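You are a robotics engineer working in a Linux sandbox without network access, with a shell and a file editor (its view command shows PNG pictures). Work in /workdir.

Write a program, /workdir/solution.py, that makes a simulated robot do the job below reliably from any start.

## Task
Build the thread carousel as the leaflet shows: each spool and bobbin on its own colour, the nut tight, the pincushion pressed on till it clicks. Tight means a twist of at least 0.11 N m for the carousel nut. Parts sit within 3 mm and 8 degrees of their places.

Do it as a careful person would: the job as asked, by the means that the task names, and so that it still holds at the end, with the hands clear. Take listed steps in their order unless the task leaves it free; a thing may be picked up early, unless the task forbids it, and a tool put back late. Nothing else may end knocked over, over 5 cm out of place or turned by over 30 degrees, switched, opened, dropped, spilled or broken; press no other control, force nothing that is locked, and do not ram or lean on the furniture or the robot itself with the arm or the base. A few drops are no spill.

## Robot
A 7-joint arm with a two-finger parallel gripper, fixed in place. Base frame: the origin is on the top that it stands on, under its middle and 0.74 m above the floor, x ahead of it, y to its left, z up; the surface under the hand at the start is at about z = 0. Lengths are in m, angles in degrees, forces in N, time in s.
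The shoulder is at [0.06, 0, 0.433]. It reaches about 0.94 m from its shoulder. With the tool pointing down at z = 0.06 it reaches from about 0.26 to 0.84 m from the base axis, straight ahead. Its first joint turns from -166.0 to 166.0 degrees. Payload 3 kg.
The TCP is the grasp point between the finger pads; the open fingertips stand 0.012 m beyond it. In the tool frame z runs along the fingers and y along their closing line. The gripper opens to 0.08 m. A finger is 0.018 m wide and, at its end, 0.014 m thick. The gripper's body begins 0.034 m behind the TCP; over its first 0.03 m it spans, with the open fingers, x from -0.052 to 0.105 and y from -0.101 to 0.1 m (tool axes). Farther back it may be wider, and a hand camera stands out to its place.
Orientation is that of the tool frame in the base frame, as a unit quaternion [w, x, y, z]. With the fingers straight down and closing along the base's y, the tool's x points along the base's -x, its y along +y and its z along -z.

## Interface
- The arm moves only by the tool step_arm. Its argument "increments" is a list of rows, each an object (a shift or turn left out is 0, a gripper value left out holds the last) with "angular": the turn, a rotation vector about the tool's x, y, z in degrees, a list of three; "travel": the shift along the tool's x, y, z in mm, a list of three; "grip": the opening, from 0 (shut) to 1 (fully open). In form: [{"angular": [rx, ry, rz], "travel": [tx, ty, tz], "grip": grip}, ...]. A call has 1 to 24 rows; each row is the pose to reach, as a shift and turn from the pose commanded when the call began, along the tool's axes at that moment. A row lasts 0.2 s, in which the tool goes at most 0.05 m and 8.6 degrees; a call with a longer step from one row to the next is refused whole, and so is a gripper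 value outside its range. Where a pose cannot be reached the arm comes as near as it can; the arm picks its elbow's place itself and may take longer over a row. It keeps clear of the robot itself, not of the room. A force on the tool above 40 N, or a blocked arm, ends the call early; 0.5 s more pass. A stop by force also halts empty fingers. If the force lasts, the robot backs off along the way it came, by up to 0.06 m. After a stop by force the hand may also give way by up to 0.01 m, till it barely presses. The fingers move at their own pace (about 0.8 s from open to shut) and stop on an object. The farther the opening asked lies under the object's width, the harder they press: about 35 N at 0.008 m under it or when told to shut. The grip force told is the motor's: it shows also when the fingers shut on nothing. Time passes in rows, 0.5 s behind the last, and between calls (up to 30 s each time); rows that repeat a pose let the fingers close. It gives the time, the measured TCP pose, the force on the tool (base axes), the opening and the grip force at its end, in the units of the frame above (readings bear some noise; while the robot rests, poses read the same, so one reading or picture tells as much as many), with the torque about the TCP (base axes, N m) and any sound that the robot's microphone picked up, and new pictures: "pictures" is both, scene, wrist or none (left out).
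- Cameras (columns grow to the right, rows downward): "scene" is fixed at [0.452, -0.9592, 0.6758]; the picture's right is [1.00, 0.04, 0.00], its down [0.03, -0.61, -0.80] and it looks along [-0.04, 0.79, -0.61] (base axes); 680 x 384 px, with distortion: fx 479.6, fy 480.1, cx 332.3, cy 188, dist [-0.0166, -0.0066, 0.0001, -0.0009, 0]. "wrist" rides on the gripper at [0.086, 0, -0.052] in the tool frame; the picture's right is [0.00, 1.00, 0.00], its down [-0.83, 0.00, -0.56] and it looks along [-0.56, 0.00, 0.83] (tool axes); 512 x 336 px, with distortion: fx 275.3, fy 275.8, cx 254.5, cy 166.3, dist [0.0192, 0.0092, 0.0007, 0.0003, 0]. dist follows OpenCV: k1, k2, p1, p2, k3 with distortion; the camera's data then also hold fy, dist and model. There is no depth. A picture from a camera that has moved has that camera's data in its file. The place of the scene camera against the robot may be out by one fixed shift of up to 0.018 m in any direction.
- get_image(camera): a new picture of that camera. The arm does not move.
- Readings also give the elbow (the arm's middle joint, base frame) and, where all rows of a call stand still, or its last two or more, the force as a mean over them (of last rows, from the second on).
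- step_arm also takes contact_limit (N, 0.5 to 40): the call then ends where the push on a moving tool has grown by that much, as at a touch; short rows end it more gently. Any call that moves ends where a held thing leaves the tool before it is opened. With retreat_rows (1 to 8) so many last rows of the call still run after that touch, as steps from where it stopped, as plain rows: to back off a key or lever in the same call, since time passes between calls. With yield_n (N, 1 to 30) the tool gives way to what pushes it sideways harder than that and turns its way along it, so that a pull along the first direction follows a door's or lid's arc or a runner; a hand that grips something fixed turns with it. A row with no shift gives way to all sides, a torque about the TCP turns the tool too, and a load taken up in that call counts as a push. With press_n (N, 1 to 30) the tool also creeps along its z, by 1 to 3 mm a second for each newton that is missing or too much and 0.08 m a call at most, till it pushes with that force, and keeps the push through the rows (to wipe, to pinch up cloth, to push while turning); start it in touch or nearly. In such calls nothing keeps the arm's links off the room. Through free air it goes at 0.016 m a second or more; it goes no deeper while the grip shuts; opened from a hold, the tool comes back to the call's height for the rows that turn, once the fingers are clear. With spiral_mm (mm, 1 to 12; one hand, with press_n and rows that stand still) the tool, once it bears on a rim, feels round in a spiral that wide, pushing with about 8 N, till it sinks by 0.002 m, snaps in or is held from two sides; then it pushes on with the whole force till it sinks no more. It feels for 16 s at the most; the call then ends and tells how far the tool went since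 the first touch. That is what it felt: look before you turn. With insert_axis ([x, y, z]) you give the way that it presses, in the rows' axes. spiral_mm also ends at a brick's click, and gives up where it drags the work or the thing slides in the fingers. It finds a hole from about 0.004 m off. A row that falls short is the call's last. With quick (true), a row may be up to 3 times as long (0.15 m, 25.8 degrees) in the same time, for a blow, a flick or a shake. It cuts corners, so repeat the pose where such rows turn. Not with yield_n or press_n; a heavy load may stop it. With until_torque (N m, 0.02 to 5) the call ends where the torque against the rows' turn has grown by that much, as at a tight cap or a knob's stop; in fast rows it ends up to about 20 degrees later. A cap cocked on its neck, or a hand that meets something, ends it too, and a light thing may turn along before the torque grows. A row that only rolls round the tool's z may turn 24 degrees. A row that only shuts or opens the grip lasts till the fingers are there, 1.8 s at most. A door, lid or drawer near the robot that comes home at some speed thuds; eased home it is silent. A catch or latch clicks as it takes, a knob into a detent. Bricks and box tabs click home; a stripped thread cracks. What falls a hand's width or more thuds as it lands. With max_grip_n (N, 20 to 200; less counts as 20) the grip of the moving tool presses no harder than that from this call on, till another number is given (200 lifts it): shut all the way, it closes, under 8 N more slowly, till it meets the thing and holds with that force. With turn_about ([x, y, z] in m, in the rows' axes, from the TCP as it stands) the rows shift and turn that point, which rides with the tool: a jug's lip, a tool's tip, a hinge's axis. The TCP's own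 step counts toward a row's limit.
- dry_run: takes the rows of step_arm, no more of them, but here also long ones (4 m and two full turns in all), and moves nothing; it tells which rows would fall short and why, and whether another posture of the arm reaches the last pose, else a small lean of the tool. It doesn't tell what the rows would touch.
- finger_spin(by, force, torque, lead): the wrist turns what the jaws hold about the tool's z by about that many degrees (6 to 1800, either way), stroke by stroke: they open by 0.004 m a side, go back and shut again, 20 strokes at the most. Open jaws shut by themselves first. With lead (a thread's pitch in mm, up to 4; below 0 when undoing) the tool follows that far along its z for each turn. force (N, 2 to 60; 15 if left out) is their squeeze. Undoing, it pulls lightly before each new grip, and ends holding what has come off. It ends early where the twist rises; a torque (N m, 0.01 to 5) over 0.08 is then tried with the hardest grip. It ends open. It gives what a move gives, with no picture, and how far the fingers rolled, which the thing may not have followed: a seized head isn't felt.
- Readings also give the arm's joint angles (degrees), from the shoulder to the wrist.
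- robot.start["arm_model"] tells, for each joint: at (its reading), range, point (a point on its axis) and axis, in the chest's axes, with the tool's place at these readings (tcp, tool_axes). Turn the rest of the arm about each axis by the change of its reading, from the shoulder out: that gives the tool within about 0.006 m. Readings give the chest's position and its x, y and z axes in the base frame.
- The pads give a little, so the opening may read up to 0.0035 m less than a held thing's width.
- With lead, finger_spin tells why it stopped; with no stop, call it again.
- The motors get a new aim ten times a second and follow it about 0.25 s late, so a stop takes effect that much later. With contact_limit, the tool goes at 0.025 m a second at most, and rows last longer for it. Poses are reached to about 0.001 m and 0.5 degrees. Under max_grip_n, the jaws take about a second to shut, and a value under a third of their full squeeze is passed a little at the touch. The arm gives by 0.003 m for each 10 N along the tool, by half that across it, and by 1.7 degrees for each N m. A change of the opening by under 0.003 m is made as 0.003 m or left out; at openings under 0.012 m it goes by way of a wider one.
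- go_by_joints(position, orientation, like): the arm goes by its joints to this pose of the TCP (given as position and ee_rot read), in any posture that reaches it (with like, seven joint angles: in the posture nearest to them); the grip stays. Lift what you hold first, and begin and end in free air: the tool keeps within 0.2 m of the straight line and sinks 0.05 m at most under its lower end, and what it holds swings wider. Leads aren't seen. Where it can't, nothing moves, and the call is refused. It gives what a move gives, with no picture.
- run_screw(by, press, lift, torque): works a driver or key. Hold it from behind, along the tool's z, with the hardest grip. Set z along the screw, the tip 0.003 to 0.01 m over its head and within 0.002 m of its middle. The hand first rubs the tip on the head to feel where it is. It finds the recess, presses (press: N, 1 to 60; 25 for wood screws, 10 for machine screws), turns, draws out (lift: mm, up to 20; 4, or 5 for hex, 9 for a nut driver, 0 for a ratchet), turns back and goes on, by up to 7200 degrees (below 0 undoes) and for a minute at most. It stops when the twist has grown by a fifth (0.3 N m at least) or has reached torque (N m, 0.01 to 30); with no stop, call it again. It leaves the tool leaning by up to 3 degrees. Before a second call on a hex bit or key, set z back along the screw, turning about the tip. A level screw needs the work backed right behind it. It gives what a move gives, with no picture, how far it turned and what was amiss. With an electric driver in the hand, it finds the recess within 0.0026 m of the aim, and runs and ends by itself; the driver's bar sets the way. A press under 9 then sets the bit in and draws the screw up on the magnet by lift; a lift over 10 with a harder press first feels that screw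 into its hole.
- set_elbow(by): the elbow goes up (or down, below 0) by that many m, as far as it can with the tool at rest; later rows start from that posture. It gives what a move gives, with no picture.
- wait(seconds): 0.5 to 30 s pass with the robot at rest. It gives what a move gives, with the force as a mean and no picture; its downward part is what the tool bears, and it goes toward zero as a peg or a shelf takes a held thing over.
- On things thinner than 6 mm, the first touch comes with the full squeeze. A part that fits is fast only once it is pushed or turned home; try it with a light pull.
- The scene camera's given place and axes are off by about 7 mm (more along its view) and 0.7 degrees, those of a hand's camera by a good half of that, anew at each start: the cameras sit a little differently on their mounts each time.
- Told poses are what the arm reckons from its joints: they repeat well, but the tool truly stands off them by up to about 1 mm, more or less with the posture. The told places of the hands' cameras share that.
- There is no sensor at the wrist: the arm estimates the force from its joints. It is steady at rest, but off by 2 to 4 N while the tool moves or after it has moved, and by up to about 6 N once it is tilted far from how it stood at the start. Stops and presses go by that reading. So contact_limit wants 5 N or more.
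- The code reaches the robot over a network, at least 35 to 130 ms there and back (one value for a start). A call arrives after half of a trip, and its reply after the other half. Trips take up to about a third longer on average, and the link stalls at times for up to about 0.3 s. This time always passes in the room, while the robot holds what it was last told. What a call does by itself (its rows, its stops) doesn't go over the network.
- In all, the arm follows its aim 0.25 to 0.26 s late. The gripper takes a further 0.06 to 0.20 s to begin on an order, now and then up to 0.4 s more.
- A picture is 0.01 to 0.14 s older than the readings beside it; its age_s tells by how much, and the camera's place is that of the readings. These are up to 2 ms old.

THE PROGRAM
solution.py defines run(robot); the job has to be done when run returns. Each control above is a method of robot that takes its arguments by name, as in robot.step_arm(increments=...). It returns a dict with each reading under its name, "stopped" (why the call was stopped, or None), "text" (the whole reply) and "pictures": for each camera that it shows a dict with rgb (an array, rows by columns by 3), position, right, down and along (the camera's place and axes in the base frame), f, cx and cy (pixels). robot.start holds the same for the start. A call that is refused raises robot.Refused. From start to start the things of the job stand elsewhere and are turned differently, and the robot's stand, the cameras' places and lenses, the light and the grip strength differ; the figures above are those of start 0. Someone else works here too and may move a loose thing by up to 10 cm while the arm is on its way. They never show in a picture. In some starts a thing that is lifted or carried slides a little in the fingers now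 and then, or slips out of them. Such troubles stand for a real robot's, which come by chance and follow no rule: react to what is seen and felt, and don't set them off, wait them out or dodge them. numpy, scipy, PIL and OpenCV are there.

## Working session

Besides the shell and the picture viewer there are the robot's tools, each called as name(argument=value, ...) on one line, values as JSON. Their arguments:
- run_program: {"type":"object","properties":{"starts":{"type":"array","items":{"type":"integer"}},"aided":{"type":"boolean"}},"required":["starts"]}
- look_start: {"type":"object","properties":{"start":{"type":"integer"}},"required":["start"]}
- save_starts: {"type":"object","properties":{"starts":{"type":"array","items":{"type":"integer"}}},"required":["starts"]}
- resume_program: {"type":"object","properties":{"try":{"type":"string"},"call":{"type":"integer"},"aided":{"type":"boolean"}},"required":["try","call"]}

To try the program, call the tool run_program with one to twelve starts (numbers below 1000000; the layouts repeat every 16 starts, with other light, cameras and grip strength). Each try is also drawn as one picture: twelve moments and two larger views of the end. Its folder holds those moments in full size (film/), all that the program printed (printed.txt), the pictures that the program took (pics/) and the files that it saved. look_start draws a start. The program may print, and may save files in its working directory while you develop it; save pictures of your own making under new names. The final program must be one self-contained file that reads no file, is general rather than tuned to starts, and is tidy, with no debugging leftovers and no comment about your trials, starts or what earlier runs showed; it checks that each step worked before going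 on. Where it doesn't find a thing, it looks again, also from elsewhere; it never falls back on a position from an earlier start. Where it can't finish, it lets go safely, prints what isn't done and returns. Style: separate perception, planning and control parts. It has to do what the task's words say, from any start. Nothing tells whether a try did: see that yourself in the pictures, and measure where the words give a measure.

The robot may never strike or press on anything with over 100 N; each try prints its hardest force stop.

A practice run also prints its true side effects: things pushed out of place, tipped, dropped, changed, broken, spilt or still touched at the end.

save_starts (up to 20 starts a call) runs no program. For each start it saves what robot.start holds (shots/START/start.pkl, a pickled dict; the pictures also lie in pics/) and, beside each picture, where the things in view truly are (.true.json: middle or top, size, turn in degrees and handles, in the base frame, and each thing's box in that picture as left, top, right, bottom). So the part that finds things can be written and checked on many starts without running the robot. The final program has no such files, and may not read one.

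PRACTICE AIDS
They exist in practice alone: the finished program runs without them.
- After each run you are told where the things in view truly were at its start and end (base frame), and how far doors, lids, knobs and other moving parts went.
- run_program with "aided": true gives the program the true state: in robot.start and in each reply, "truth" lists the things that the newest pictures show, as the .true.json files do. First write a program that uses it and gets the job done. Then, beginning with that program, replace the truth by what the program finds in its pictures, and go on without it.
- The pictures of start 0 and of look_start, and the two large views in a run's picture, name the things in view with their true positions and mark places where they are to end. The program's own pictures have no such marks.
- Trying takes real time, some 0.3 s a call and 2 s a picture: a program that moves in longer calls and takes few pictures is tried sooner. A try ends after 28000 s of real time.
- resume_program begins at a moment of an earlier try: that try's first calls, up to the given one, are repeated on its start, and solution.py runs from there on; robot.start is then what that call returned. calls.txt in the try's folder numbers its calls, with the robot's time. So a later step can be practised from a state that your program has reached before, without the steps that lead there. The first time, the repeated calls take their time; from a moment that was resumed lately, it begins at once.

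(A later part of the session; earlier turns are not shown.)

```bash
cd /workdir; cut -c1-170 runs/045_start2009/log.txt
```

```text
   7  inspect first ring [348.3 100.9  12. ] tilt 0 err -
   7 drag first ring 0 c0.3(y90 p0 r0 o0) [348.3 100.9  30. ]
  11      entry [348.6 100.9  59.5] F [-0.2 -0.6 -0.5] 
  13      touch [348.4 100.9  28.3] F [-0.1 -1.   1.5] stopped in row 17: the force on the tool changed by as much as was asked; the co
  18      pressed [348.6 101.   28.3] F [ 0.3 -1.1  3.3] 
  20    #51 step_arm stopped: stopped in row 4: the force on the tool passed its limit at 40 N (the readings are from after the stop); the c heard: None F [-1.1, -1.9, -1
  20      end [348.4  91.5  28.4] F [-1.1 -1.9 -1.3] stopped in row 4: the force on the tool passed its limit at 40 N (the readings a
  32  inspect first ring [348.1 100.3  11.9] tilt 0 err -
  32   moved [-0.1 -0.7 -0. ]
  39  inspect first ring [348.  100.3  12. ] tilt 0 err -
  39 drag first ring 1 c0.3(y90 p0 r0 o0) [348.  100.3  30. ]
  41      entry [348.1 100.   59.6] F [-0.6 -2.4  0.5] 
  44      touch [347.7  99.9  28.4] F [-1.5 -0.2  0.5] stopped in row 18: the force on the tool changed by as much as was asked; the co
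  49    #83 step_arm stopped: stopped in row 10: the force on the tool passed its limit at 40 N (the readings are from after the stop); the  heard: None F [-1.6, -1.4, -1
  49      end [349.   86.   28.3] F [-1.6 -1.4 -1.1] stopped in row 10: the force on the tool passed its limit at 40 N (the readings 
  60  inspect first ring [348.7  95.6  12. ] tilt 0 err -
  60   moved [ 0.6 -4.6  0. ]
  65  inspect nut [814.9 103.4  23. ] tilt 0 err -
  65 drag nut 0 c0.0(y-80 p0 r0 o0) [814.9 103.4  52. ]
  67      entry [814.7 103.5  82.1] F [-0.1 -0.7 -3. ] 
  69      touch [815.3 103.8  50.5] F [-0.3 -2.   0.3] stopped in row 18: the force on the tool changed by as much as was asked; the co
  74      pressed [814.8 103.4  50.5] F [ 0.8 -1.1  2.1] 
  78      end [785.7 103.2  52.7] F [-1.9 -0.4  6.2] 
  82  inspect nut [802.8 101.9  25.6] tilt 38 err -
  82   moved [-12.2  -1.5   2.6]
  84  inspect nut [803.4 101.8  25. ] tilt 39 err -
  85 drag nut 1 c0.0(y-80 p0 r0 o0) [803.4 101.8  60.1]
  86      entry [803.3 102.   89.8] F [-0.2 -2.2  0.4] 
  87      touch [803.2 101.6  52.1] F [-0.3 -0.5  0.2] 
  92      end [774.5 101.6  49. ] F [-4.6 -2.7 14.3] 
  97  inspect nut [788.5 100.8  23.1] tilt 90 err -
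  97   moved [-14.9  -1.   -1.9]
  99  inspect dish [482.  252.6  14. ] tilt 0 err -
 100 drag dish 1 c0.0(y100 p0 r0 o0) [482.  252.6  34. ]
 100      entry [482.2 252.4  63.9] F [-0.6 -0.6 -0.1] 
 102      touch [482.4 252.6  32.4] F [ 0.1 -1.4 -1.5] stopped in row 18: the force on the tool changed by as much as was asked; the co
 105    #139 step_arm stopped: stopped in row 6: the force on the tool passed its limit at 40 N (the readings are from after the stop); the c heard: None F [-0.4, -1.0, -
 105      end [482.9 253.9  32.5] F [-0.4 -1.  -0.9] stopped in row 6: the force on the tool passed its limit at 40 N (the readings a
 109  inspect dish [482.3 256.8  14. ] tilt 0 err -
 109   moved [ 0.3  4.2 -0. ]
```

```bash
cd /workdir; ls; ls src dev; wc -l src/*.py; cat build.sh; cat dev/stub.py
```

```text
build.sh
data
dev
mont.py
pics
runs
shots
solution.py
src
src_0840
src_1000
src_1045
src_1320
start0
v
dev:
__pycache__
absent.py
base.py
begin.py
brief.sh
bundle.py
col.py
core.py
cs.py
det.py
dragt.py
dv.py
ed.py
fc.py
fip.py
first.py
footv.py
hook.py
ih.py
ih2.py
ih3.py
ih4.py
ih5.py
ih6.py
leaf.py
leaf2.py
leaf3.py
leaf4.py
links.py
m1.py
m2.py
m3.py
m4.py
m5.py
m6.py
m7.py
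m8.py
marg.py
marker.py
mat1.py
mats.py
meas.py
mont.py
mount0.pkl
mover.py
nr.py
nutfit.py
one.py
plan.py
plate.py
plate2.py
rack.py
rep.py
room.py
scene.pkl
show.py
show2.py
stats.py
stub.py
sv.py
synth.py
t.py
t1.py
tidy1.py
tiers.py
why.py
why2.py
yaw.py

src:
00_head.py
10_shapes.py
20_view.py
25_fit.py
30_board.py
35_find.py
40_kin.py
45_world.py
50_grasp.py
60_ctrl.py
70_cell.py
75_survey.py
80_handle.py
90_job.py
   121 src/00_head.py
   199 src/10_shapes.py
    83 src/20_view.py
   146 src/25_fit.py
    89 src/30_board.py
   287 src/35_find.py
    99 src/40_kin.py
   333 src/45_world.py
   375 src/50_grasp.py
   109 src/60_ctrl.py
   189 src/70_cell.py
   227 src/75_survey.py
   224 src/80_handle.py
   124 src/90_job.py
  2605 total
#!/bin/bash
cd /workdir; cat src/*.py | cat -s | python3 -c "
import sys,re
s=sys.stdin.read()
s=re.sub(r'\n+(?=(# ====+\n# \w|class |def |@dataclass))', '\n\n\n', s)
s=re.sub(r'(@\w+)\n+(?=class|def)', r'\1\n', s)
open('/workdir/dev/core.py','w').write(s.rstrip()+'\n')"
import sys; sys.path.insert(0,'/workdir/dev')
from hook import run
```

```bash
cd /workdir; grep -n "drag\|can_slide\|touches\|move_aside" src/*.py
```

```text
src/35_find.py:124:    """How high the middle of the part lies when it touches the ground, for many poses."""
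src/50_grasp.py:243:        touches, *hand = (berth - (points @ ups.T).min(0) for points, berth in (
src/50_grasp.py:245:        falls = np.maximum(np.max(hand, axis=0) - touches, 0)
src/50_grasp.py:256:        return [(costs[k], pitches[k], touches[k] + falls[k]) for k in np.argsort(costs)
src/50_grasp.py:284:    def touches(self, world, name):
src/50_grasp.py:299:    def drag(self, world, name):
src/50_grasp.py:302:        touches, things = list(islice(self.touches(world, name), 40)), others.things()
src/50_grasp.py:310:            touch = next((touch for touch in touches if self.can_slide(others, touch, shift)), None)
src/50_grasp.py:317:    def can_slide(self, world, station, shift):
src/80_handle.py:69:    def drag(self, name, station, shift):
src/90_job.py:64:            self.move_aside(in_the_way[0])
src/90_job.py:66:            self.move_aside(name, views)
src/90_job.py:74:                    self.persist(self.move_aside, name)
src/90_job.py:76:    def move_aside(self, name, views=None, patience=2):
src/90_job.py:85:        drag = not blocker and self.planner.drag(self.world, name)
src/90_job.py:87:            self.move_aside(blocker, patience=patience - 1)
src/90_job.py:88:        elif drag:
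src/90_job.py:89:            self.handler.drag(name, *drag)
src/90_job.py:100:                self.move_aside(name, views)
```

```bash
cd /workdir; cat src/00_head.py src/90_job.py src/80_handle.py
```

```text
"""Builds the thread carousel shown on the leaflet.

Perception fits solid models of the parts to the wrist camera's pictures.
Planning chooses grasps and hand poses that the arm reaches and that keep
clear of everything seen. Control moves the arm and feels for contact. The
job at the end of the file takes the leaflet's steps in order and checks each.

Lengths are in metres and angles in degrees unless a name says otherwise.
"""
from contextlib import suppress
from copy import copy
from dataclasses import dataclass, field, replace
from functools import lru_cache
from itertools import islice, product

import cv2
import numpy as np
from scipy.linalg import block_diag
from scipy.sparse.csgraph import dijkstra
from scipy.spatial.transform import Rotation

MM = 0.001
UP = np.array([0.0, 0.0, 1.0])


# =============================================================================
# Geometry
# =============================================================================

def unit(v):
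    v = np.asarray(v, float)
    return v / (np.linalg.norm(v, axis=-1, keepdims=True) + 1e-12)


def norm(v):
    return float(np.linalg.norm(v))


def cross(a, b):
    return a[..., [1, 2, 0]] * b[..., [2, 0, 1]] - a[..., [2, 0, 1]] * b[..., [1, 2, 0]]


def wrap(angle):
    return (angle + 180.0) % 360.0 - 180.0


def heading(v):
    return float(np.degrees(np.arctan2(v[1], v[0])))


def level(angle):
    """The horizontal unit vector with this heading."""
    return np.array([np.cos(np.radians(angle)), np.sin(np.radians(angle)), 0.0])


def angle_between(a, b):
    return float(np.degrees(np.arccos(np.clip(unit(a) @ unit(b), -1.0, 1.0))))


def rotation(vector):
    """The matrix of a rotation vector in radians."""
    return cv2.Rodrigues(np.asarray(vector, float))[0]


def rotation_vector(matrix):
    return Rotation.from_matrix(matrix).as_rotvec()


def turn(axis, angle):
    return rotation(unit(axis) * np.radians(angle))


def swing(a, b):
    """The smallest rotation that takes direction a to direction b."""
    axis = np.cross(a, b)
    if norm(axis) < 1e-9:
        axis = np.cross(a, [0.6, 0.8, 0.0] if abs(a[2]) > 0.5 else UP)
    return turn(axis, angle_between(a, b))


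@dataclass
class Pose:
    """A frame: its origin p and its axes, the columns of R."""
    p: np.ndarray
    R: np.ndarray = field(default_factory=lambda: np.eye(3))

    def __matmul__(self, other):
        return Pose(self.p + self.R @ other.p, self.R @ other.R)

    @property
    def axis(self):
        return self.R[:, 2]

    def inverse(self):
        return Pose(-self.R.T @ self.p, self.R.T)

    def world(self, points):
        """Takes points out of this frame; local takes them into it."""
        return np.asarray(points) @ self.R.T + self.p

    def local(self, points):
        return (np.asarray(points) - self.p) @ self.R

    def moved(self, shift):
        return Pose(self.p + shift, self.R)

    def toward(self, other, share):
        """The pose that lies this share of the way to the other."""
        way = rotation_vector(self.R.T @ other.R)
        return Pose(self.p + share * (other.p - self.p), self.R @ rotation(share * way))


def as_arrays(poses):
    return np.array([pose.p for pose in poses]), np.array([pose.R for pose in poses])


def tool_axes(yaw, pitch=0.0, roll=0.0):
    """Fingers down, the camera looking along yaw; a positive pitch lifts the camera's side."""
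    return (turn(UP, yaw) @ np.diag([-1.0, 1.0, -1.0])
            @ turn([0, 1, 0], pitch) @ turn([1, 0, 0], roll))


# =============================================================================
# The job
# =============================================================================

class Job:
    """Takes the leaflet's steps in their order and checks each before the next."""

    ROUNDS = 12  # attempts at one step
    BUMPS = 3    # unforeseen contacts before the job is given up

    def __init__(self, robot):
        self.cell = Workcell(robot)
        self.world = self.cell.world
        self.planner = Planner(self.cell.kinematics)
        self.surveyor = Surveyor(self.cell)
        self.handler = Handler(self.cell, self.surveyor, self.planner)
        self.carousel_moved = False
        self.bumps = 0

    def run(self):
        self.surveyor.take_stock()
        self.persist(self.stand, "foot")
        self.make_room()
        for name in ORDER[1:]:
            self.persist(self.build, name)
        self.cell.park()

    def persist(self, step, name):
        """Repeats a step till it reports success."""
        for _ in range(self.ROUNDS):
            try:
                self.recover()
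                if step(name):
                    return
            except Trouble as trouble:
                print(f"{name}: {trouble}")
                self.carousel_moved |= isinstance(trouble, Moved)
                self.bumps += isinstance(trouble, Bump)
                if self.bumps >= self.BUMPS:
                    raise
        raise Trouble(f"no attempt at the {name} succeeded")

    def recover(self):
        """Empties the hand, and finds the carousel if it has been moved."""
        self.cell.check_grip()
        if self.cell.held:
            self.handler.set_down()
        if self.carousel_moved:
            self.handler.false_alarm = not self.surveyor.find_carousel()
            self.carousel_moved = False
            if "large tier" not in self.world.built:
                self.make_room()

    def stand(self, name):
        """Sees to it that the foot stands level and wholly on the mat."""
        views = self.surveyor.inspect(name)
        pose = self.world.parts[name]
        if pose.axis[2] > 0.9999 and (self.world.ground(pose.p + circle((0, 0), 0.055, 0)) == MAT[5]).all():
            self.world.built.append(name)
            return True
        in_the_way = self.planner.choose_site(self.world)
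        if in_the_way:
            self.move_aside(in_the_way[0])
        else:
            self.move_aside(name, views)
        return False

    def make_room(self):
        """Moves away the parts that the tiers would shut in."""
        for name in ORDER[3:]:
            if self.bumps < self.BUMPS and not self.planner.can_take(self.world.ahead(name), name):
                with suppress(Trouble):
                    self.persist(self.move_aside, name)

    def move_aside(self, name, views=None, patience=2):
        """Puts the part on a free spot and returns True, or else only makes it easier to take."""
        views = views or self.surveyor.inspect(name)
        pick = self.planner.removal(self.world, name)
        if pick:
            self.handler.pick(pick, views)
            self.handler.set_down()
            return True
        blocker = patience and self.planner.blocker(self.world, name)
        drag = not blocker and self.planner.drag(self.world, name)
        if blocker:
            self.move_aside(blocker, patience=patience - 1)
        elif drag:
            self.handler.drag(name, *drag)
        else:
            raise Trouble(f"there is no way to take the {name}")
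        return False

    def build(self, name):
        """Puts the part on its seat, unless it has fallen there. Returns False if it was only moved."""
        if not (self.world.lift_off(name) and name not in FASTENED and self.surveyor.on_seat(name)):
            views = self.surveyor.inspect(name)
            pick = self.planner.transfer(self.world, name)
            if pick is None:
                self.move_aside(name, views)
                return False
            self.handler.pick(pick, views)
            self.handler.install()
            if name not in FASTENED and not self.surveyor.on_seat(name):
                raise Trouble(f"the {name} is not on its seat")
        self.world.built.append(name)
        return True

    def give_up(self, trouble):
        """Empties the hand where nothing can fall, clears the work, and says what is left."""
        print(f"Stopped: {trouble}.")
        with suppress(Trouble):
            if self.cell.held:
                self.handler.set_down()
            self.cell.park()
        print("Not done:", ", ".join(name for name in ORDER if name not in self.world.built))


def run(robot):
    job = Job(robot)
    try:
        job.run()
    except Exception as fault:  # Whatever has gone wrong, the hand is left empty and clear.
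        job.give_up(fault)

# =============================================================================
# Handling the parts
# =============================================================================

class Handler:
    """Takes parts, puts them on the post or a peg, and sets them down."""

    SQUEEZE = 25        # N between the fingers
    TOUCH = 6           # N that count as a contact
    PRESS = 33          # N, at the most, for the pincushion's click
    TIGHT = 0.18        # N m on the nut
    PITCH_MM = 1.25     # of the nut's thread
    FULL_THREAD = 1500  # degrees that the nut runs, at the least, before it seats
    # Offsets in mm from the axis, at which a part is tried on its post or peg.
    PROBES = ((0, 0), (0, 0), (0.9, 0), (-0.9, 0), (0, 0.9), (0, -0.9), (1.8, 0), (-1.8, 0))

    def __init__(self, cell, surveyor, planner):
        self.cell, self.arm, self.world = cell, cell.arm, cell.world
        self.surveyor, self.planner = surveyor, planner
        self.false_alarm = False

    def expect_in_place(self, carrier, in_place):
        """A doubt about the carousel's place counts, unless a close look has just proved it unfounded."""
        if not in_place and not self.false_alarm:
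            raise Moved(f"the {carrier} is not where it was")

    def go_to(self, station):
        """Travels to the station's entry and makes sure that the arm can do the errand from there."""
        try:
            self.cell.travel(station.entry, station.posture)
            if not self.arm.can_follow(line(station.entry, station.pose, 0.02)):
                raise NoWay("the arm cannot reach all the way")
        except (NoWay, Bump):
            self.planner.refused.append(station.pose)
            raise

    def back_off(self, pose):
        self.arm.move(pose, 0.012)

    def pick(self, station, views):
        """Takes a part, after a last look from just above it, and checks that it is held."""
        name = station.hold.name
        self.arm.set_opening(station.opening)
        self.go_to(station)
        planned = self.world.parts[name]
        seen = self.surveyor.confirm(name, self.cell.look(), views)
        if seen is None:
            raise Trouble(f"the {name} has moved")
        self.world.put(name, seen)
        goal, entry = station.pose.moved(seen.p - planned.p), station.entry.moved(seen.p - planned.p)
        arrived = self.arm.follow([entry] + line(entry, goal, 0.003) + [goal], contact_limit=self.TOUCH)
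        if not arrived and norm(self.arm.pose.p - goal.p) > 2 * MM:
            self.back_off(entry)
            self.planner.refused.append(station.pose)
            raise Trouble(f"the hand met something on its way to the {name}")
        self.arm.set_opening(0.0, max_grip_n=self.SQUEEZE, pictures="wrist")
        if abs(self.arm.opening - station.hold.width) > 0.005:
            self.arm.set_opening(station.opening)
            self.back_off(entry)
            self.planner.refused.append(station.pose)
            raise Trouble(f"the fingers did not close on the {name}")
        view = self.cell.last_view()
        self.cell.held = self.surveyor.just_gripped(Hold.squared(name, view.tool.inverse() @ seen), view)
        del self.world.parts[name]
        self.back_off(entry)
        self.cell.check_grip()

    def drag(self, name, station, shift):
        """Presses lightly on the part with the shut fingers and draws it along."""
        self.arm.set_opening(0.0)
        self.go_to(station)
        self.arm.follow(line(station.entry, station.pose.moved(-0.008 * UP), 0.002), contact_limit=self.TOUCH)
        start = Pose(self.arm.pose.p - 1.5 * MM * UP, station.pose.R)
        self.arm.move(start)
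        self.arm.move(start.moved(shift), 0.004, contact_limit=20)
        self.world.parts[name] = self.world.parts[name].moved((self.arm.pose.p - start.p) * [1, 1, 0])
        self.back_off(self.arm.told.moved(station.back))

    def feel_hold(self):
        """Measures the held part anew, and notices if it has been lost. Returns the view."""
        view = self.cell.look()
        if self.arm.opening < self.cell.held.width - 0.003:
            self.cell.check_grip()
        self.cell.held = self.surveyor.in_hand(self.cell.held, view)
        return view

    def aim(self):
        """Lines the held part up just over its post or peg. Returns the tool's pose with it home."""
        name = self.cell.held.name
        carrier = CARRIERS[name]
        for look in range(5):
            view = self.feel_hold()
            self.expect_in_place(carrier, self.surveyor.follow_carrier(carrier, [view], self.cell.held))
            if name in FASTENED and abs(self.cell.held.pitch) > grip_of(name).pitches[1] + 5:
                raise Trouble(f"the {name} has turned in the fingers")
            seat, rise = self.world.seat(name)
            part, told = view.tool @ self.cell.held.pose, self.arm.told
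            R = seat.R @ part.R.T if SHAPES[name].pegs else swing(part.axis, seat.axis)
            R = R if np.degrees(norm(rotation_vector(R))) > 2 else np.eye(3)
            lower_end = part.p - self.cell.held.shape.height / 2 * (part.axis - seat.axis @ R)
            home = Pose(seat.p + R @ (told.p - lower_end), R @ told.R)
            hover = home.moved((rise + 0.003) * seat.axis)
            if look and norm(hover.p - told.p) < 0.9 * MM:
                break
            self.arm.move(hover, 0.004)
        return home

    def lower(self, home, offset, end):
        """Comes down at an offset in mm from the axis, till a touch or the height end. Returns the height."""
        seat, rise = self.world.seat(self.cell.held.name)
        across = home.R[:, 1]
        aside = (offset[0] * unit(np.cross(across, seat.axis)) + offset[1] * across) * MM
        hover = home.moved((rise + 0.003) * seat.axis + aside)
        inside = home.moved(max(rise - 0.004, end) * seat.axis + aside)
        last = inside if end >= rise - 0.004 else home.moved(end * seat.axis)
        path = [hover] * 2 + line(hover, inside, 0.001) + line(inside, last, 0.003) + [last]
        touch = self.TOUCH + 4 if self.cell.held.name == "pincushion" else self.TOUCH
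        for _ in range(3):
            arrived = self.arm.follow(path, contact_limit=touch)
            height = (self.arm.pose.p - home.p) @ seat.axis
            if arrived or not end + 0.004 < height < rise - 0.012:
                break
            path = line(self.arm.told, last, 0.002) + [last]  # It only rubs on the post.
        return height

    def thread(self, station):
        """Lowers the held part onto its post or peg as far as the hand can go with it."""
        name = self.cell.held.name
        self.go_to(station)
        seat, rise = self.world.seat(name)
        entered = rise - 0.005
        if name == "nut":
            # The nut drops only a little onto the thread, so the post's top is felt first.
            home = self.aim()
            entered = self.lower(home, (0, 4), rise - 0.004) - 1.2 * MM
            self.back_off(self.arm.told.moved(0.005 * seat.axis))
        for offset in self.PROBES:
            home = self.aim()
            end = max(((station.pose @ self.cell.held.pose).p - seat.p) @ seat.axis, 0.0)
            if self.lower(home, offset, end) < max(end + 0.002, entered):
                return
            self.back_off(home.moved((rise + 0.006) * seat.axis))
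        raise Trouble(f"the {name} does not go on")

    def press_home(self):
        """Pushes the held part along the post till it clicks, or else tries it with a light pull."""
        axis, start = self.world.parts["foot"].axis, self.arm.told
        for depth in np.arange(0.002, 0.022, 0.002):
            if self.arm.clicked or self.arm.force @ axis > self.PRESS:
                break
            self.arm.move(start.moved(-depth * axis), 0.001)
        self.arm.move(Pose(self.arm.pose.p, start.R), 0.002)
        if not self.arm.clicked and self.arm.move(self.arm.told.moved(0.005 * axis), 0.0005, contact_limit=5):
            self.back_off(self.arm.told.moved(0.02 * axis))
            raise Trouble(f"the {self.cell.held.name} did not click")

    def screw_down(self):
        """Turns the nut down its whole thread till it is tight, with the tool along the post."""
        seat, hold = self.world.seat("nut")[0], self.cell.held
        self.world.parts["nut"], self.cell.held = self.arm.pose @ hold.pose, None
        height, turned = (self.arm.pose.p - seat.p) @ seat.axis, 0.0
        for angle in (180, 900, 900, 600, 600, 600):
            tight = self.arm.spin(angle, self.PITCH_MM, self.TIGHT)
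            turned += self.arm.reading["fingers rolled"]
            sunk = min(turned / 360 * self.PITCH_MM * MM, height - hold.pose.p[2] + 0.001)
            upright = swing(self.arm.told.axis, -seat.axis) @ self.arm.told.R
            self.arm.move(Pose(seat.p + (height - sunk) * seat.axis, upright))
            if tight and self.arm.spin(30, self.PITCH_MM, self.TIGHT):
                if turned > self.FULL_THREAD:
                    return
                break
        self.unscrew(hold)
        raise Trouble("the nut did not run down its thread")

    def unscrew(self, hold):
        """Takes the nut off again, so that it can be started afresh."""
        for _ in range(4):
            self.arm.spin(-1200, -self.PITCH_MM)
            if self.arm.opening < hold.width + 0.001:
                self.cell.held = hold
                del self.world.parts["nut"]
                break
        self.back_off(self.arm.told.moved(0.04 * self.world.parts["foot"].axis))

    def let_go(self, opening, back):
        hold = self.cell.held
        if hold:
            self.arm.set_opening(opening)
            self.world.parts[hold.name], self.cell.held = self.arm.pose @ hold.pose, None
        self.back_off(self.arm.told.moved(back))

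    def install(self):
        """Puts the held part on its seat. The nut and the pincushion are felt to become fast there."""
        name = self.cell.held.name
        if name == "large tier":
            self.expect_in_place("foot", self.surveyor.foot_in_place())
        station = self.planner.seating(self.world, self.cell.held)
        if station is None:
            raise Trouble(f"the {name} cannot be put on as it is held")
        self.arm.clicked = False
        self.thread(station)
        if name == "nut":
            self.screw_down()
        elif name == "pincushion":
            self.press_home()
        self.let_go(station.opening, station.back + 0.01 * UP)
        self.world.parts[name].p = self.world.seat(name)[0].p
        self.false_alarm = False

    def set_down(self):
        """Lowers the held part onto a free spot of the mat and lets go."""
        name = self.cell.held.name
        for station in self.planner.set_downs(self.world, self.cell.held)[:4]:
            try:
                self.go_to(station)
            except NoWay:
                continue
            self.feel_hold()
            descent = line(station.entry, station.pose, 0.003) + [station.pose]
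            self.arm.follow(descent, contact_limit=self.TOUCH)
            self.let_go(station.opening, station.back)
            return
        raise Trouble(f"there is no place for the {name}")
```

```bash
cd /workdir; cat src/50_grasp.py
```

```text
# =============================================================================
# Planning: grasps, seats and places to set things down
# =============================================================================

YAWS = np.array([turn(UP, angle) for angle in range(0, 360, 10)])


@dataclass
class Grip:
    """How a kind of part is held, in mm and degrees."""
    width: float          # between the pads
    inset: float          # from the pads' edges to the point of the axis that they pinch
    heights: tuple        # of that point above the underside, the best first
    pitches: tuple        # the range of the hand's pitch in which the part can be put on
    rights_itself: float  # the tilt from which it falls back onto its underside


GRIPS = {
    "foot": Grip(9.8, 9, (127,), (-30, 45), 3),
    "ring": Grip(29.8, 3, (5, 6.2), (-55, 90), 45),
    "large tier": Grip(25, 7, (51, 55), (-30, 45), 6),
    "small tier": Grip(25, 7, (28, 31), (-30, 45), 10),
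    "spool": Grip(28, 7, (22, 30, 36), (-55, 90), 12),
    "bobbin": Grip(20.6, 4, (7, 9, 5), (-55, 90), 38),
    "dish": Grip(56, 4, (7, 9), (-55, 70), 40),
    "nut": Grip(30, 6, (13, 16, 10), (-2, 2), 20),
    "pincushion": Grip(50, 9, (24.5,), (-12, 12), 15),
}


def grip_of(name):
    return GRIPS.get(name) or GRIPS[name.split()[-1]]


@dataclass
class Hold:
    """A part between the fingers: its pose, and the way up when it was taken, in the tool frame."""
    name: str
    pose: Pose
    up: np.ndarray = None

    @classmethod
    def squared(cls, name, pose):
        """Closing fingers centre the part and turn its axis along their closing line or across it."""
        axis = pose.axis * ([0, 1, 0] if abs(pose.axis[1]) > 0.7 else [1, 0, 1])
        R = swing(pose.axis, axis) @ pose.R
        if SHAPES[name].reversible and axis @ [0.25, 0, -1] < 0:
            R = R * [1, -1, -1]
        return cls(name, Pose(pose.p * [1, 0, 1], R))

    @property
    def shape(self):
        return SHAPES[self.name]

    @property
    def by_ends(self):
        return bool(abs(self.pose.axis[1]) > 0.7)

    @property
    def width(self):
        return self.shape.height if self.by_ends else grip_of(self.name).width * MM

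    @property
    def girth(self):
        """What the open fingers have to pass."""
        return self.width if self.by_ends or self.shape.radius > 0.03 else 2 * self.shape.radius

    @property
    def pitch(self):
        """The hand's pitch when it holds the part upright."""
        return float(np.degrees(np.arctan2(self.pose.axis[0], -self.pose.axis[2])))

    @property
    def kind(self):
        """Equal for holds that differ too little to matter."""
        twist = round(heading(self.pose.R[1]) / 3) if self.shape.pegs else 0
        return self.by_ends, round(self.pitch / 3), twist, *np.rint(self.pose.p / (0.7 * MM))


@dataclass
class Station:
    """A short straight errand: the tool goes from entry to pose, opens or shuts, and comes back."""
    pose: Pose
    back: np.ndarray
    hold: Hold
    opening: float
    cost: float
    posture: np.ndarray = None

    @property
    def entry(self):
        return self.pose.moved(self.back)


def pad_spots(grip, pitches, tilted):
    """Yields the points of the pads that may pinch a part, in the tool frame, with their costs.

    A pinch lies toward the corner that is lowest at one of the hand's pitches. A flat part may also be
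    taken near the pads' sides, and a tilted one by their very ends.
    """
    sides = {-1: 0.8, 1: 0.8} if grip.inset < 5 else {}
    sides.update({round(np.clip(pitch / 25, -1, 1), 1): 0.0 for pitch in pitches})
    insets = {2.8: 1.2, grip.inset: 0.0} if tilted and grip.inset > 3 else {grip.inset: 0.0}
    for side, inset in product(sides, insets):
        yield np.array([(inset - 9) * side, 0, 12 - inset]) * MM, sides[side] + insets[inset]


def pinches(name, part, rolls, skews):
    """Yields (tool pose, hold, cost) for pinching the part as it lies, askew by an angle in skews."""
    shape, grip = SHAPES[name], grip_of(name)
    bearing = turn(UP, heading(part.axis))
    for pitch, roll in product((0, -10, 10, -20, 20, -28, 28, -36, 36, 45, 55, 65), rolls):
        for R in YAWS @ (bearing @ tool_axes(0, pitch, roll)):
            lean = np.degrees(np.arcsin(min(abs(part.axis @ R[:, 1]), 1)))
            skew = min(lean, 90 - lean) if shape.radius < 0.02 else lean
            if not skews[0] <= skew + abs(roll) / 2 < skews[1]:
                continue
            held = Hold.squared(name, Pose(np.zeros(3), R.T @ part.R))
            heights = [shape.height / 2 / MM] if held.by_ends else grip.heights
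            for pinch, cost in pad_spots(grip, (pitch, held.pitch), abs(part.axis[2]) < 0.95):
                cost += (skew / 12) ** 2 + (roll / 15) ** 2
                for rank, height in enumerate(heights):
                    at = pinch + (shape.height / 2 - height * MM) * held.pose.axis
                    yield Pose(part.p - R @ at, R), Hold(name, Pose(at, held.pose.R)), cost + 0.3 * rank


class Planner:
    """Chooses how to take a part and how to put it on its seat or on a free spot."""

    ROOMY = 0.008
    HOVER = 0.025
    BATCH = 150
    BLOCKS = np.vstack([corners(box) for box in HAND] + [CAMERA.world(corners(CAMERA_CASE))])
    SIGHT = np.outer(np.linspace(0.4, 1, 7), CAMERA.p)

    def __init__(self, kinematics):
        self.kinematics = kinematics
        self.refused = []
        self.site = None

    def rated(self, errands, touchable, things):
        """The errands within reach and clear, their costs grown by the arm's strain and by tight places."""
        postures, strains = self.kinematics.solve([e.entry for e in errands] + [e.pose for e in errands])
        costs = strains.reshape(2, -1).max(0) + [e.cost for e in errands]
        sights = np.vstack([e.pose.world(self.SIGHT) for e in errands])
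        costs += 1.5 * (things.point_gaps(sights).reshape(len(errands), -1).min(1) < 0.006)
        room, found = np.full(len(errands), self.ROOMY), []
        for opening in {e.opening for e in errands}:
            cells = hand_cells(opening)
            live = np.nonzero((costs < 30) & [e.opening == opening for e in errands])[0]
            for solids, share in ((touchable, 0), (things, 0), (things, 1), (things, 0.35), (things, 0.7)):
                if len(live):
                    poses = [errands[k].pose.moved(share * errands[k].back) for k in live]
                    gaps = solids.gap(cells, poses, self.ROOMY if solids is things else 0.001)
                    if solids is things:
                        room[live] = np.minimum(room[live], gaps)
                    live = live[gaps > 0]
            costs[live] += 2 * (1 - room[live] / self.ROOMY) ** 2
            found += [replace(errands[k], posture=postures[k], cost=costs[k]) for k in live]
        return found

    def feasible(self, world, name, errands):
        """Yields the errands that can be done, the cheapest about first."""
        errands = [e for e in errands if e.pose.world(self.BLOCKS)[:, 2].min() > 0.002 and not any(
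            norm(e.pose.p - t.p) < 0.01 and norm(e.pose.R - t.R) < 0.35 for t in self.refused)]
        errands.sort(key=lambda errand: errand.cost)
        touchable, things, solids = world.floor(), world.things(name), world.obstacles(name)
        if name in world.parts:
            touchable.add_part(SHAPES[name], world.parts[name], 0.0)
        ready = []
        while errands:
            ready = sorted(ready + self.rated(errands[:self.BATCH], touchable, things), key=lambda s: s.cost)
            errands = errands[self.BATCH:]
            while ready and (not errands or ready[0].cost < errands[0].cost + 0.3):
                station = ready.pop(0)
                path = self.kinematics.follow(station.posture, line(station.entry, station.pose, 0.03))
                if path is not None and solids.link_gap(self.kinematics.links(path)).min() > 0:
                    yield station

    def picks(self, world, name, price, rough=False):
        """Yields ways of taking the part. price gives the cost of a hold, or None if it is of no use."""
        part, threaded, prices, errands = world.parts[name], world.lift_off(name), {}, []
        rolls, skews = ((0, -9, 9, -18, 18), (6, 32)) if rough else ((0,), (0, 6))
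        plays = [(0.013, 0), (0.007, 0.6)] + [(0.021, 0.9)] * rough
        for tool, hold, cost in pinches(name, part, rolls, skews):
            if hold.kind not in prices:
                prices[hold.kind] = price(hold)
            if prices[hold.kind] is None:
                continue
            cost += prices[hold.kind]
            rise = unit(UP - tool.R[2, 1] * tool.R[:, 1])
            top = (part.p - tool.p) @ rise + hold.shape.extent(rise @ part.axis)
            backs = [((0.025 + max(0.012, top + 0.006, threaded - 0.01)) * rise, 0)]
            if 0.5 < -rise @ tool.axis < 0.9 and not threaded:
                backs.append((-0.06 * tool.axis, 1))
            for (back, slanted), (play, tight) in product(backs, plays):
                opening = min(hold.girth + play, FULL_OPENING)
                errands.append(Station(tool, back, hold, opening, cost + slanted + tight))
        return self.feasible(world, name, errands)

    def seating(self, world, hold):
        """The best way of bringing the held part down its post or peg as far as the hand can go, or None."""
        seat, rise = world.seat(hold.name)
        opening = max(hold.width, min(hold.girth, hold.width + 0.002)) + 0.007
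        turns = YAWS[:1] if hold.shape.pegs else YAWS
        tools = [seat @ Pose(np.zeros(3), R) @ hold.pose.inverse() for R in turns]
        drops = np.arange(0, max(rise - 0.005, 0.001), 0.002)
        least = 0.0
        if CARRIERS[hold.name] == "foot":
            post = Solids()
            post.add_part(SHAPES["foot"], world.parts["foot"], 0.5 * MM)
            gaps = post.gap(hand_cells(opening), [tools[0].moved(d * seat.axis) for d in drops], 0.002)
            if gaps[-1] < 0.001:
                return None
            least = drops[np.nonzero(np.append(0, gaps) < 0.001)[0][-1]]
        drops = [drop for drop in (least, least + 0.002, least + 0.005) if drop <= drops[-1] + 1e-6]
        errands = [Station(tool.moved(drop * seat.axis), (rise + self.HOVER - drop) * seat.axis,
                           hold, opening, 250 * (drop - least)) for drop, tool in product(drops, tools)]
        return next(self.feasible(world.without(hold.name), hold.name, errands), None)

    def transfer(self, world, name, limit=6.0):
        """The best way of taking the part so that it can go straight onto its seat, or None."""
        low, high = grip_of(name).pitches
        best, seatings = None, {}
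        for pick in self.picks(world, name, lambda hold: abs(hold.pitch) / 45
                               if not hold.by_ends and low - 1 < hold.pitch < high + 1 else None):
            if pick.cost >= limit - 0.3:
                break
            if pick.hold.kind not in seatings:
                seatings[pick.hold.kind] = self.seating(world, pick.hold)
            seating = seatings[pick.hold.kind]
            if seating and pick.cost + seating.cost < limit:
                best, limit = pick, pick.cost + seating.cost
        return best

    def landings(self, hold):
        """Ways of leaning the hand to set the part down, as (cost, pitch, TCP height), the best first."""
        rights_itself = grip_of(hold.name).rights_itself
        pitches = np.append(np.arange(-28, 76, 4), np.clip(hold.pitch, -28, 72))
        ups = np.column_stack([np.sin(np.radians(pitches)), 0 * pitches, -np.cos(np.radians(pitches))])
        fingers = np.vstack([corners(box) for box in finger_boxes(hold.width + 0.008)])
        touches, *hand = (berth - (points @ ups.T).min(0) for points, berth in (
            (hold.pose.world(hold.shape.points[::4]), 0), (fingers, 1.2 * MM), (self.BLOCKS, 3.5 * MM)))
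        falls = np.maximum(np.max(hand, axis=0) - touches, 0)
        tilts = np.degrees(np.arccos(np.clip(ups @ hold.pose.axis, -1, 1)))
        if hold.shape.reversible:
            tilts = np.minimum(tilts, 180 - tilts)
        costs = np.where(tilts <= rights_itself, 1.5 * tilts / rights_itself, np.inf)
        if hold.shape.radius < 0.03:
            off_level = np.abs(tilts - 90) / 14
            costs = np.where(off_level < 1, 6 + off_level + np.abs(pitches) / 30, costs)
        if hold.name in FASTENED:
            costs = np.where(np.isinf(costs), 2 + tilts / 16 + np.abs(pitches) / 90, costs)
        costs = costs + 300 * falls + np.maximum(pitches - 45, 0) / 60
        return [(costs[k], pitches[k], touches[k] + falls[k]) for k in np.argsort(costs)
                if costs[k] < np.inf and falls[k] < 0.006]

    def removal(self, world, name):
        """The best way of taking the part so that it can be set down elsewhere, or None."""
        def price(hold):
            return min((cost + abs(hold.pitch) / 90 for cost, _, _ in self.landings(hold)[:1]), default=None)

        neat = next(self.picks(world, name, price), None)
        if neat and neat.cost < 5:
            return neat
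        rough = next(self.picks(world, name, price, rough=True), None)
        return min(filter(None, (neat, rough)), key=lambda station: station.cost, default=None)

    def can_take(self, world, name, limit=3.5):
        pick = next(self.picks(world, name, lambda hold: 0.0), None)
        return pick is not None and pick.cost < limit

    def blocker(self, world, name):
        """A loose neighbour that has to make way before the part can be taken, or None."""
        near = sorted((norm(world.parts[n].p - world.parts[name].p) - SHAPES[n].radius, n)
                      for n in world.loose() if n != name)
        names = [n for distance, n in near if distance < 0.13][:4]
        for count in range(1, len(names) + 1):
            if self.removal(world.without(*names[:count]), name):
                return names[count - 1]
        return None

    def touches(self, world, name):
        """Yields ways of setting the shut fingers' lowest point just over the part's top."""
        part, ends = world.parts[name], corners(finger_boxes(0.0)[0] * [1, 1, 1, 1, 0, 1])
        ends = np.vstack([ends, ends * [1, -1, 1]])
        top = part.p + (SHAPES[name].extent(part.axis[2]) + 0.002) * UP
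        errands = []
        for pitch, roll in product((0, -15, 15, -30, 30, 45), (0, -15, 15, -30, 30)):
            leaning_tool = tool_axes(0, pitch, roll)
            heights = ends @ leaning_tool[2]
            lowest = ends[heights < heights.min() + 0.1 * MM].mean(0)
            cost = (abs(pitch) + abs(roll)) / 30
            errands += [Station(Pose(top - R @ lowest, R), 0.03 * UP, None, 0.0, cost)
                        for R in YAWS @ leaning_tool]
        return self.feasible(world, name, errands)

    def drag(self, world, name):
        """A touch and a level shift that draw the part to where it can be taken, or None."""
        part, shape, others = world.parts[name], SHAPES[name], world.without(name)
        touches, things = list(islice(self.touches(world, name), 40)), others.things()
        shifts = [far * world.mat.R @ level(angle) for far in (0.05, 0.09) for angle in range(0, 360, 30)]
        for shift in sorted(shifts, key=lambda shift: abs(norm((part.p + shift)[:2]) - 0.52)):
            way = [part] + line(part, part.moved(shift))
            heights = resting_height(others, shape, *as_arrays(way))
            gaps = things.gap(Cells(Cells.of_part(shape, Pose(np.zeros(3)))), way)
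            if np.ptp(heights[1:]) > 1 * MM or gaps.min() < min(gaps[0], 0.002) - 1 * MM:
                continue
            touch = next((touch for touch in touches if self.can_slide(others, touch, shift)), None)
            later = world.without()
            later.parts[name] = way[-1]
            if touch and self.can_take(later, name, 6):
                return touch, shift
        return None

    def can_slide(self, world, station, shift):
        way, solids = line(station.pose, station.pose.moved(shift), 0.01), world.obstacles()
        path = self.kinematics.follow(station.posture, way)
        return (path is not None and solids.gap(hand_cells(0.0), way).min() > 0
                and solids.link_gap(self.kinematics.links(path)).min() > 0)

    def mat_points(self, world, edge):
        x, y = np.meshgrid(*(np.arange(MAT[k] + edge, MAT[k + 1] - edge, 0.01) for k in (0, 2)))
        return world.mat.world(np.column_stack([x.ravel(), y.ravel(), np.full(x.size, MAT[5])]))

    def choose_site(self, world):
        """Settles where on the mat the foot is to stand. Returns the parts that lie in the way there."""
        radius = SHAPES["foot"].radius
        points = self.mat_points(world, radius)
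        names = [name for name in world.parts if name != "foot"]
        gaps = np.array([np.linalg.norm((points - world.parts[name].p)[:, :2], axis=1) - radius
                         - max(SHAPES[name].radius, SHAPES[name].height / 2) for name in names])
        efforts = np.array([10 if SHAPES[name].pegs else 1 for name in names])
        costs = (efforts @ (gaps < 0.012) + ((np.hypot(*points.T[:2]) - 0.5) / 0.12) ** 2
                 + (np.maximum(world.mat.local(points)[:, 1], 0) / 0.03) ** 2
                 + 100 * (world.things(*world.parts).point_gaps(points + 0.008 * UP) < radius + 0.008))
        self.site = points[costs.argmin()]
        return [name for name, gap in zip(names, gaps[:, costs.argmin()]) if gap < 0.012]

    def spots(self, world, name):
        """Free level places on the mat, clear of the carousel to be, with their costs, the best first."""
        if name == "foot":
            return [(self.site, 0.0)]
        shape, things = SHAPES[name], world.things(name)
        points = self.mat_points(world, shape.radius + (0.004 if shape.radius > 0.03 else 0.015))
        room = np.min([things.point_gaps(points + z * UP) for z in (0.005, 0.03)], axis=0) - shape.radius
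        site = world.parts["foot"].p if "foot" in world.built else self.site
        costs = ((np.maximum(0.05 - room, 0) / 0.025) ** 2 + ((np.hypot(*points.T[:2]) - 0.54) / 0.15) ** 2
                 + (np.maximum(0.19 - np.linalg.norm((points - site)[:, :2], axis=1), 0) / 0.03) ** 2
                 + (np.maximum(world.mat.local(points)[:, 1] - 0.05, 0) / 0.06) ** 2)
        chosen = []
        for k in np.argsort(costs):
            if len(chosen) < 10 and room[k] > 0.006 and all(norm(points[k] - p) > 0.035 for p, _ in chosen):
                chosen.append((points[k], costs[k]))
        return chosen

    def set_downs(self, world, hold):
        """Ways of setting the held part down where it can be taken again, the best first."""
        world, found = world.without(hold.name), []
        back = (0.025 + min(hold.shape.height, 0.03)) * UP
        landings = self.landings(hold)
        for spot, spot_cost in self.spots(world, hold.name):
            if found and spot_cost + landings[0][0] > min(station.cost for station in found):
                break
            errands = [Station(Pose(spot + height * UP - R @ hold.pose.p * [1, 1, 0], R), back, hold,
                               hold.girth + 0.008, cost + spot_cost)
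                       for cost, pitch, height in landings[:4] for R in YAWS @ tool_axes(0, pitch)]
            station = next(self.feasible(world, hold.name, errands), None)
            if station and "foot" in world.built:
                later = world.ahead(hold.name)
                later.parts[hold.name] = Pose(spot + hold.shape.height / 2 * UP)
                station.cost += 0 if self.can_take(later, hold.name) else 8
            found += filter(None, [station])
        return sorted(found, key=lambda station: station.cost)
```

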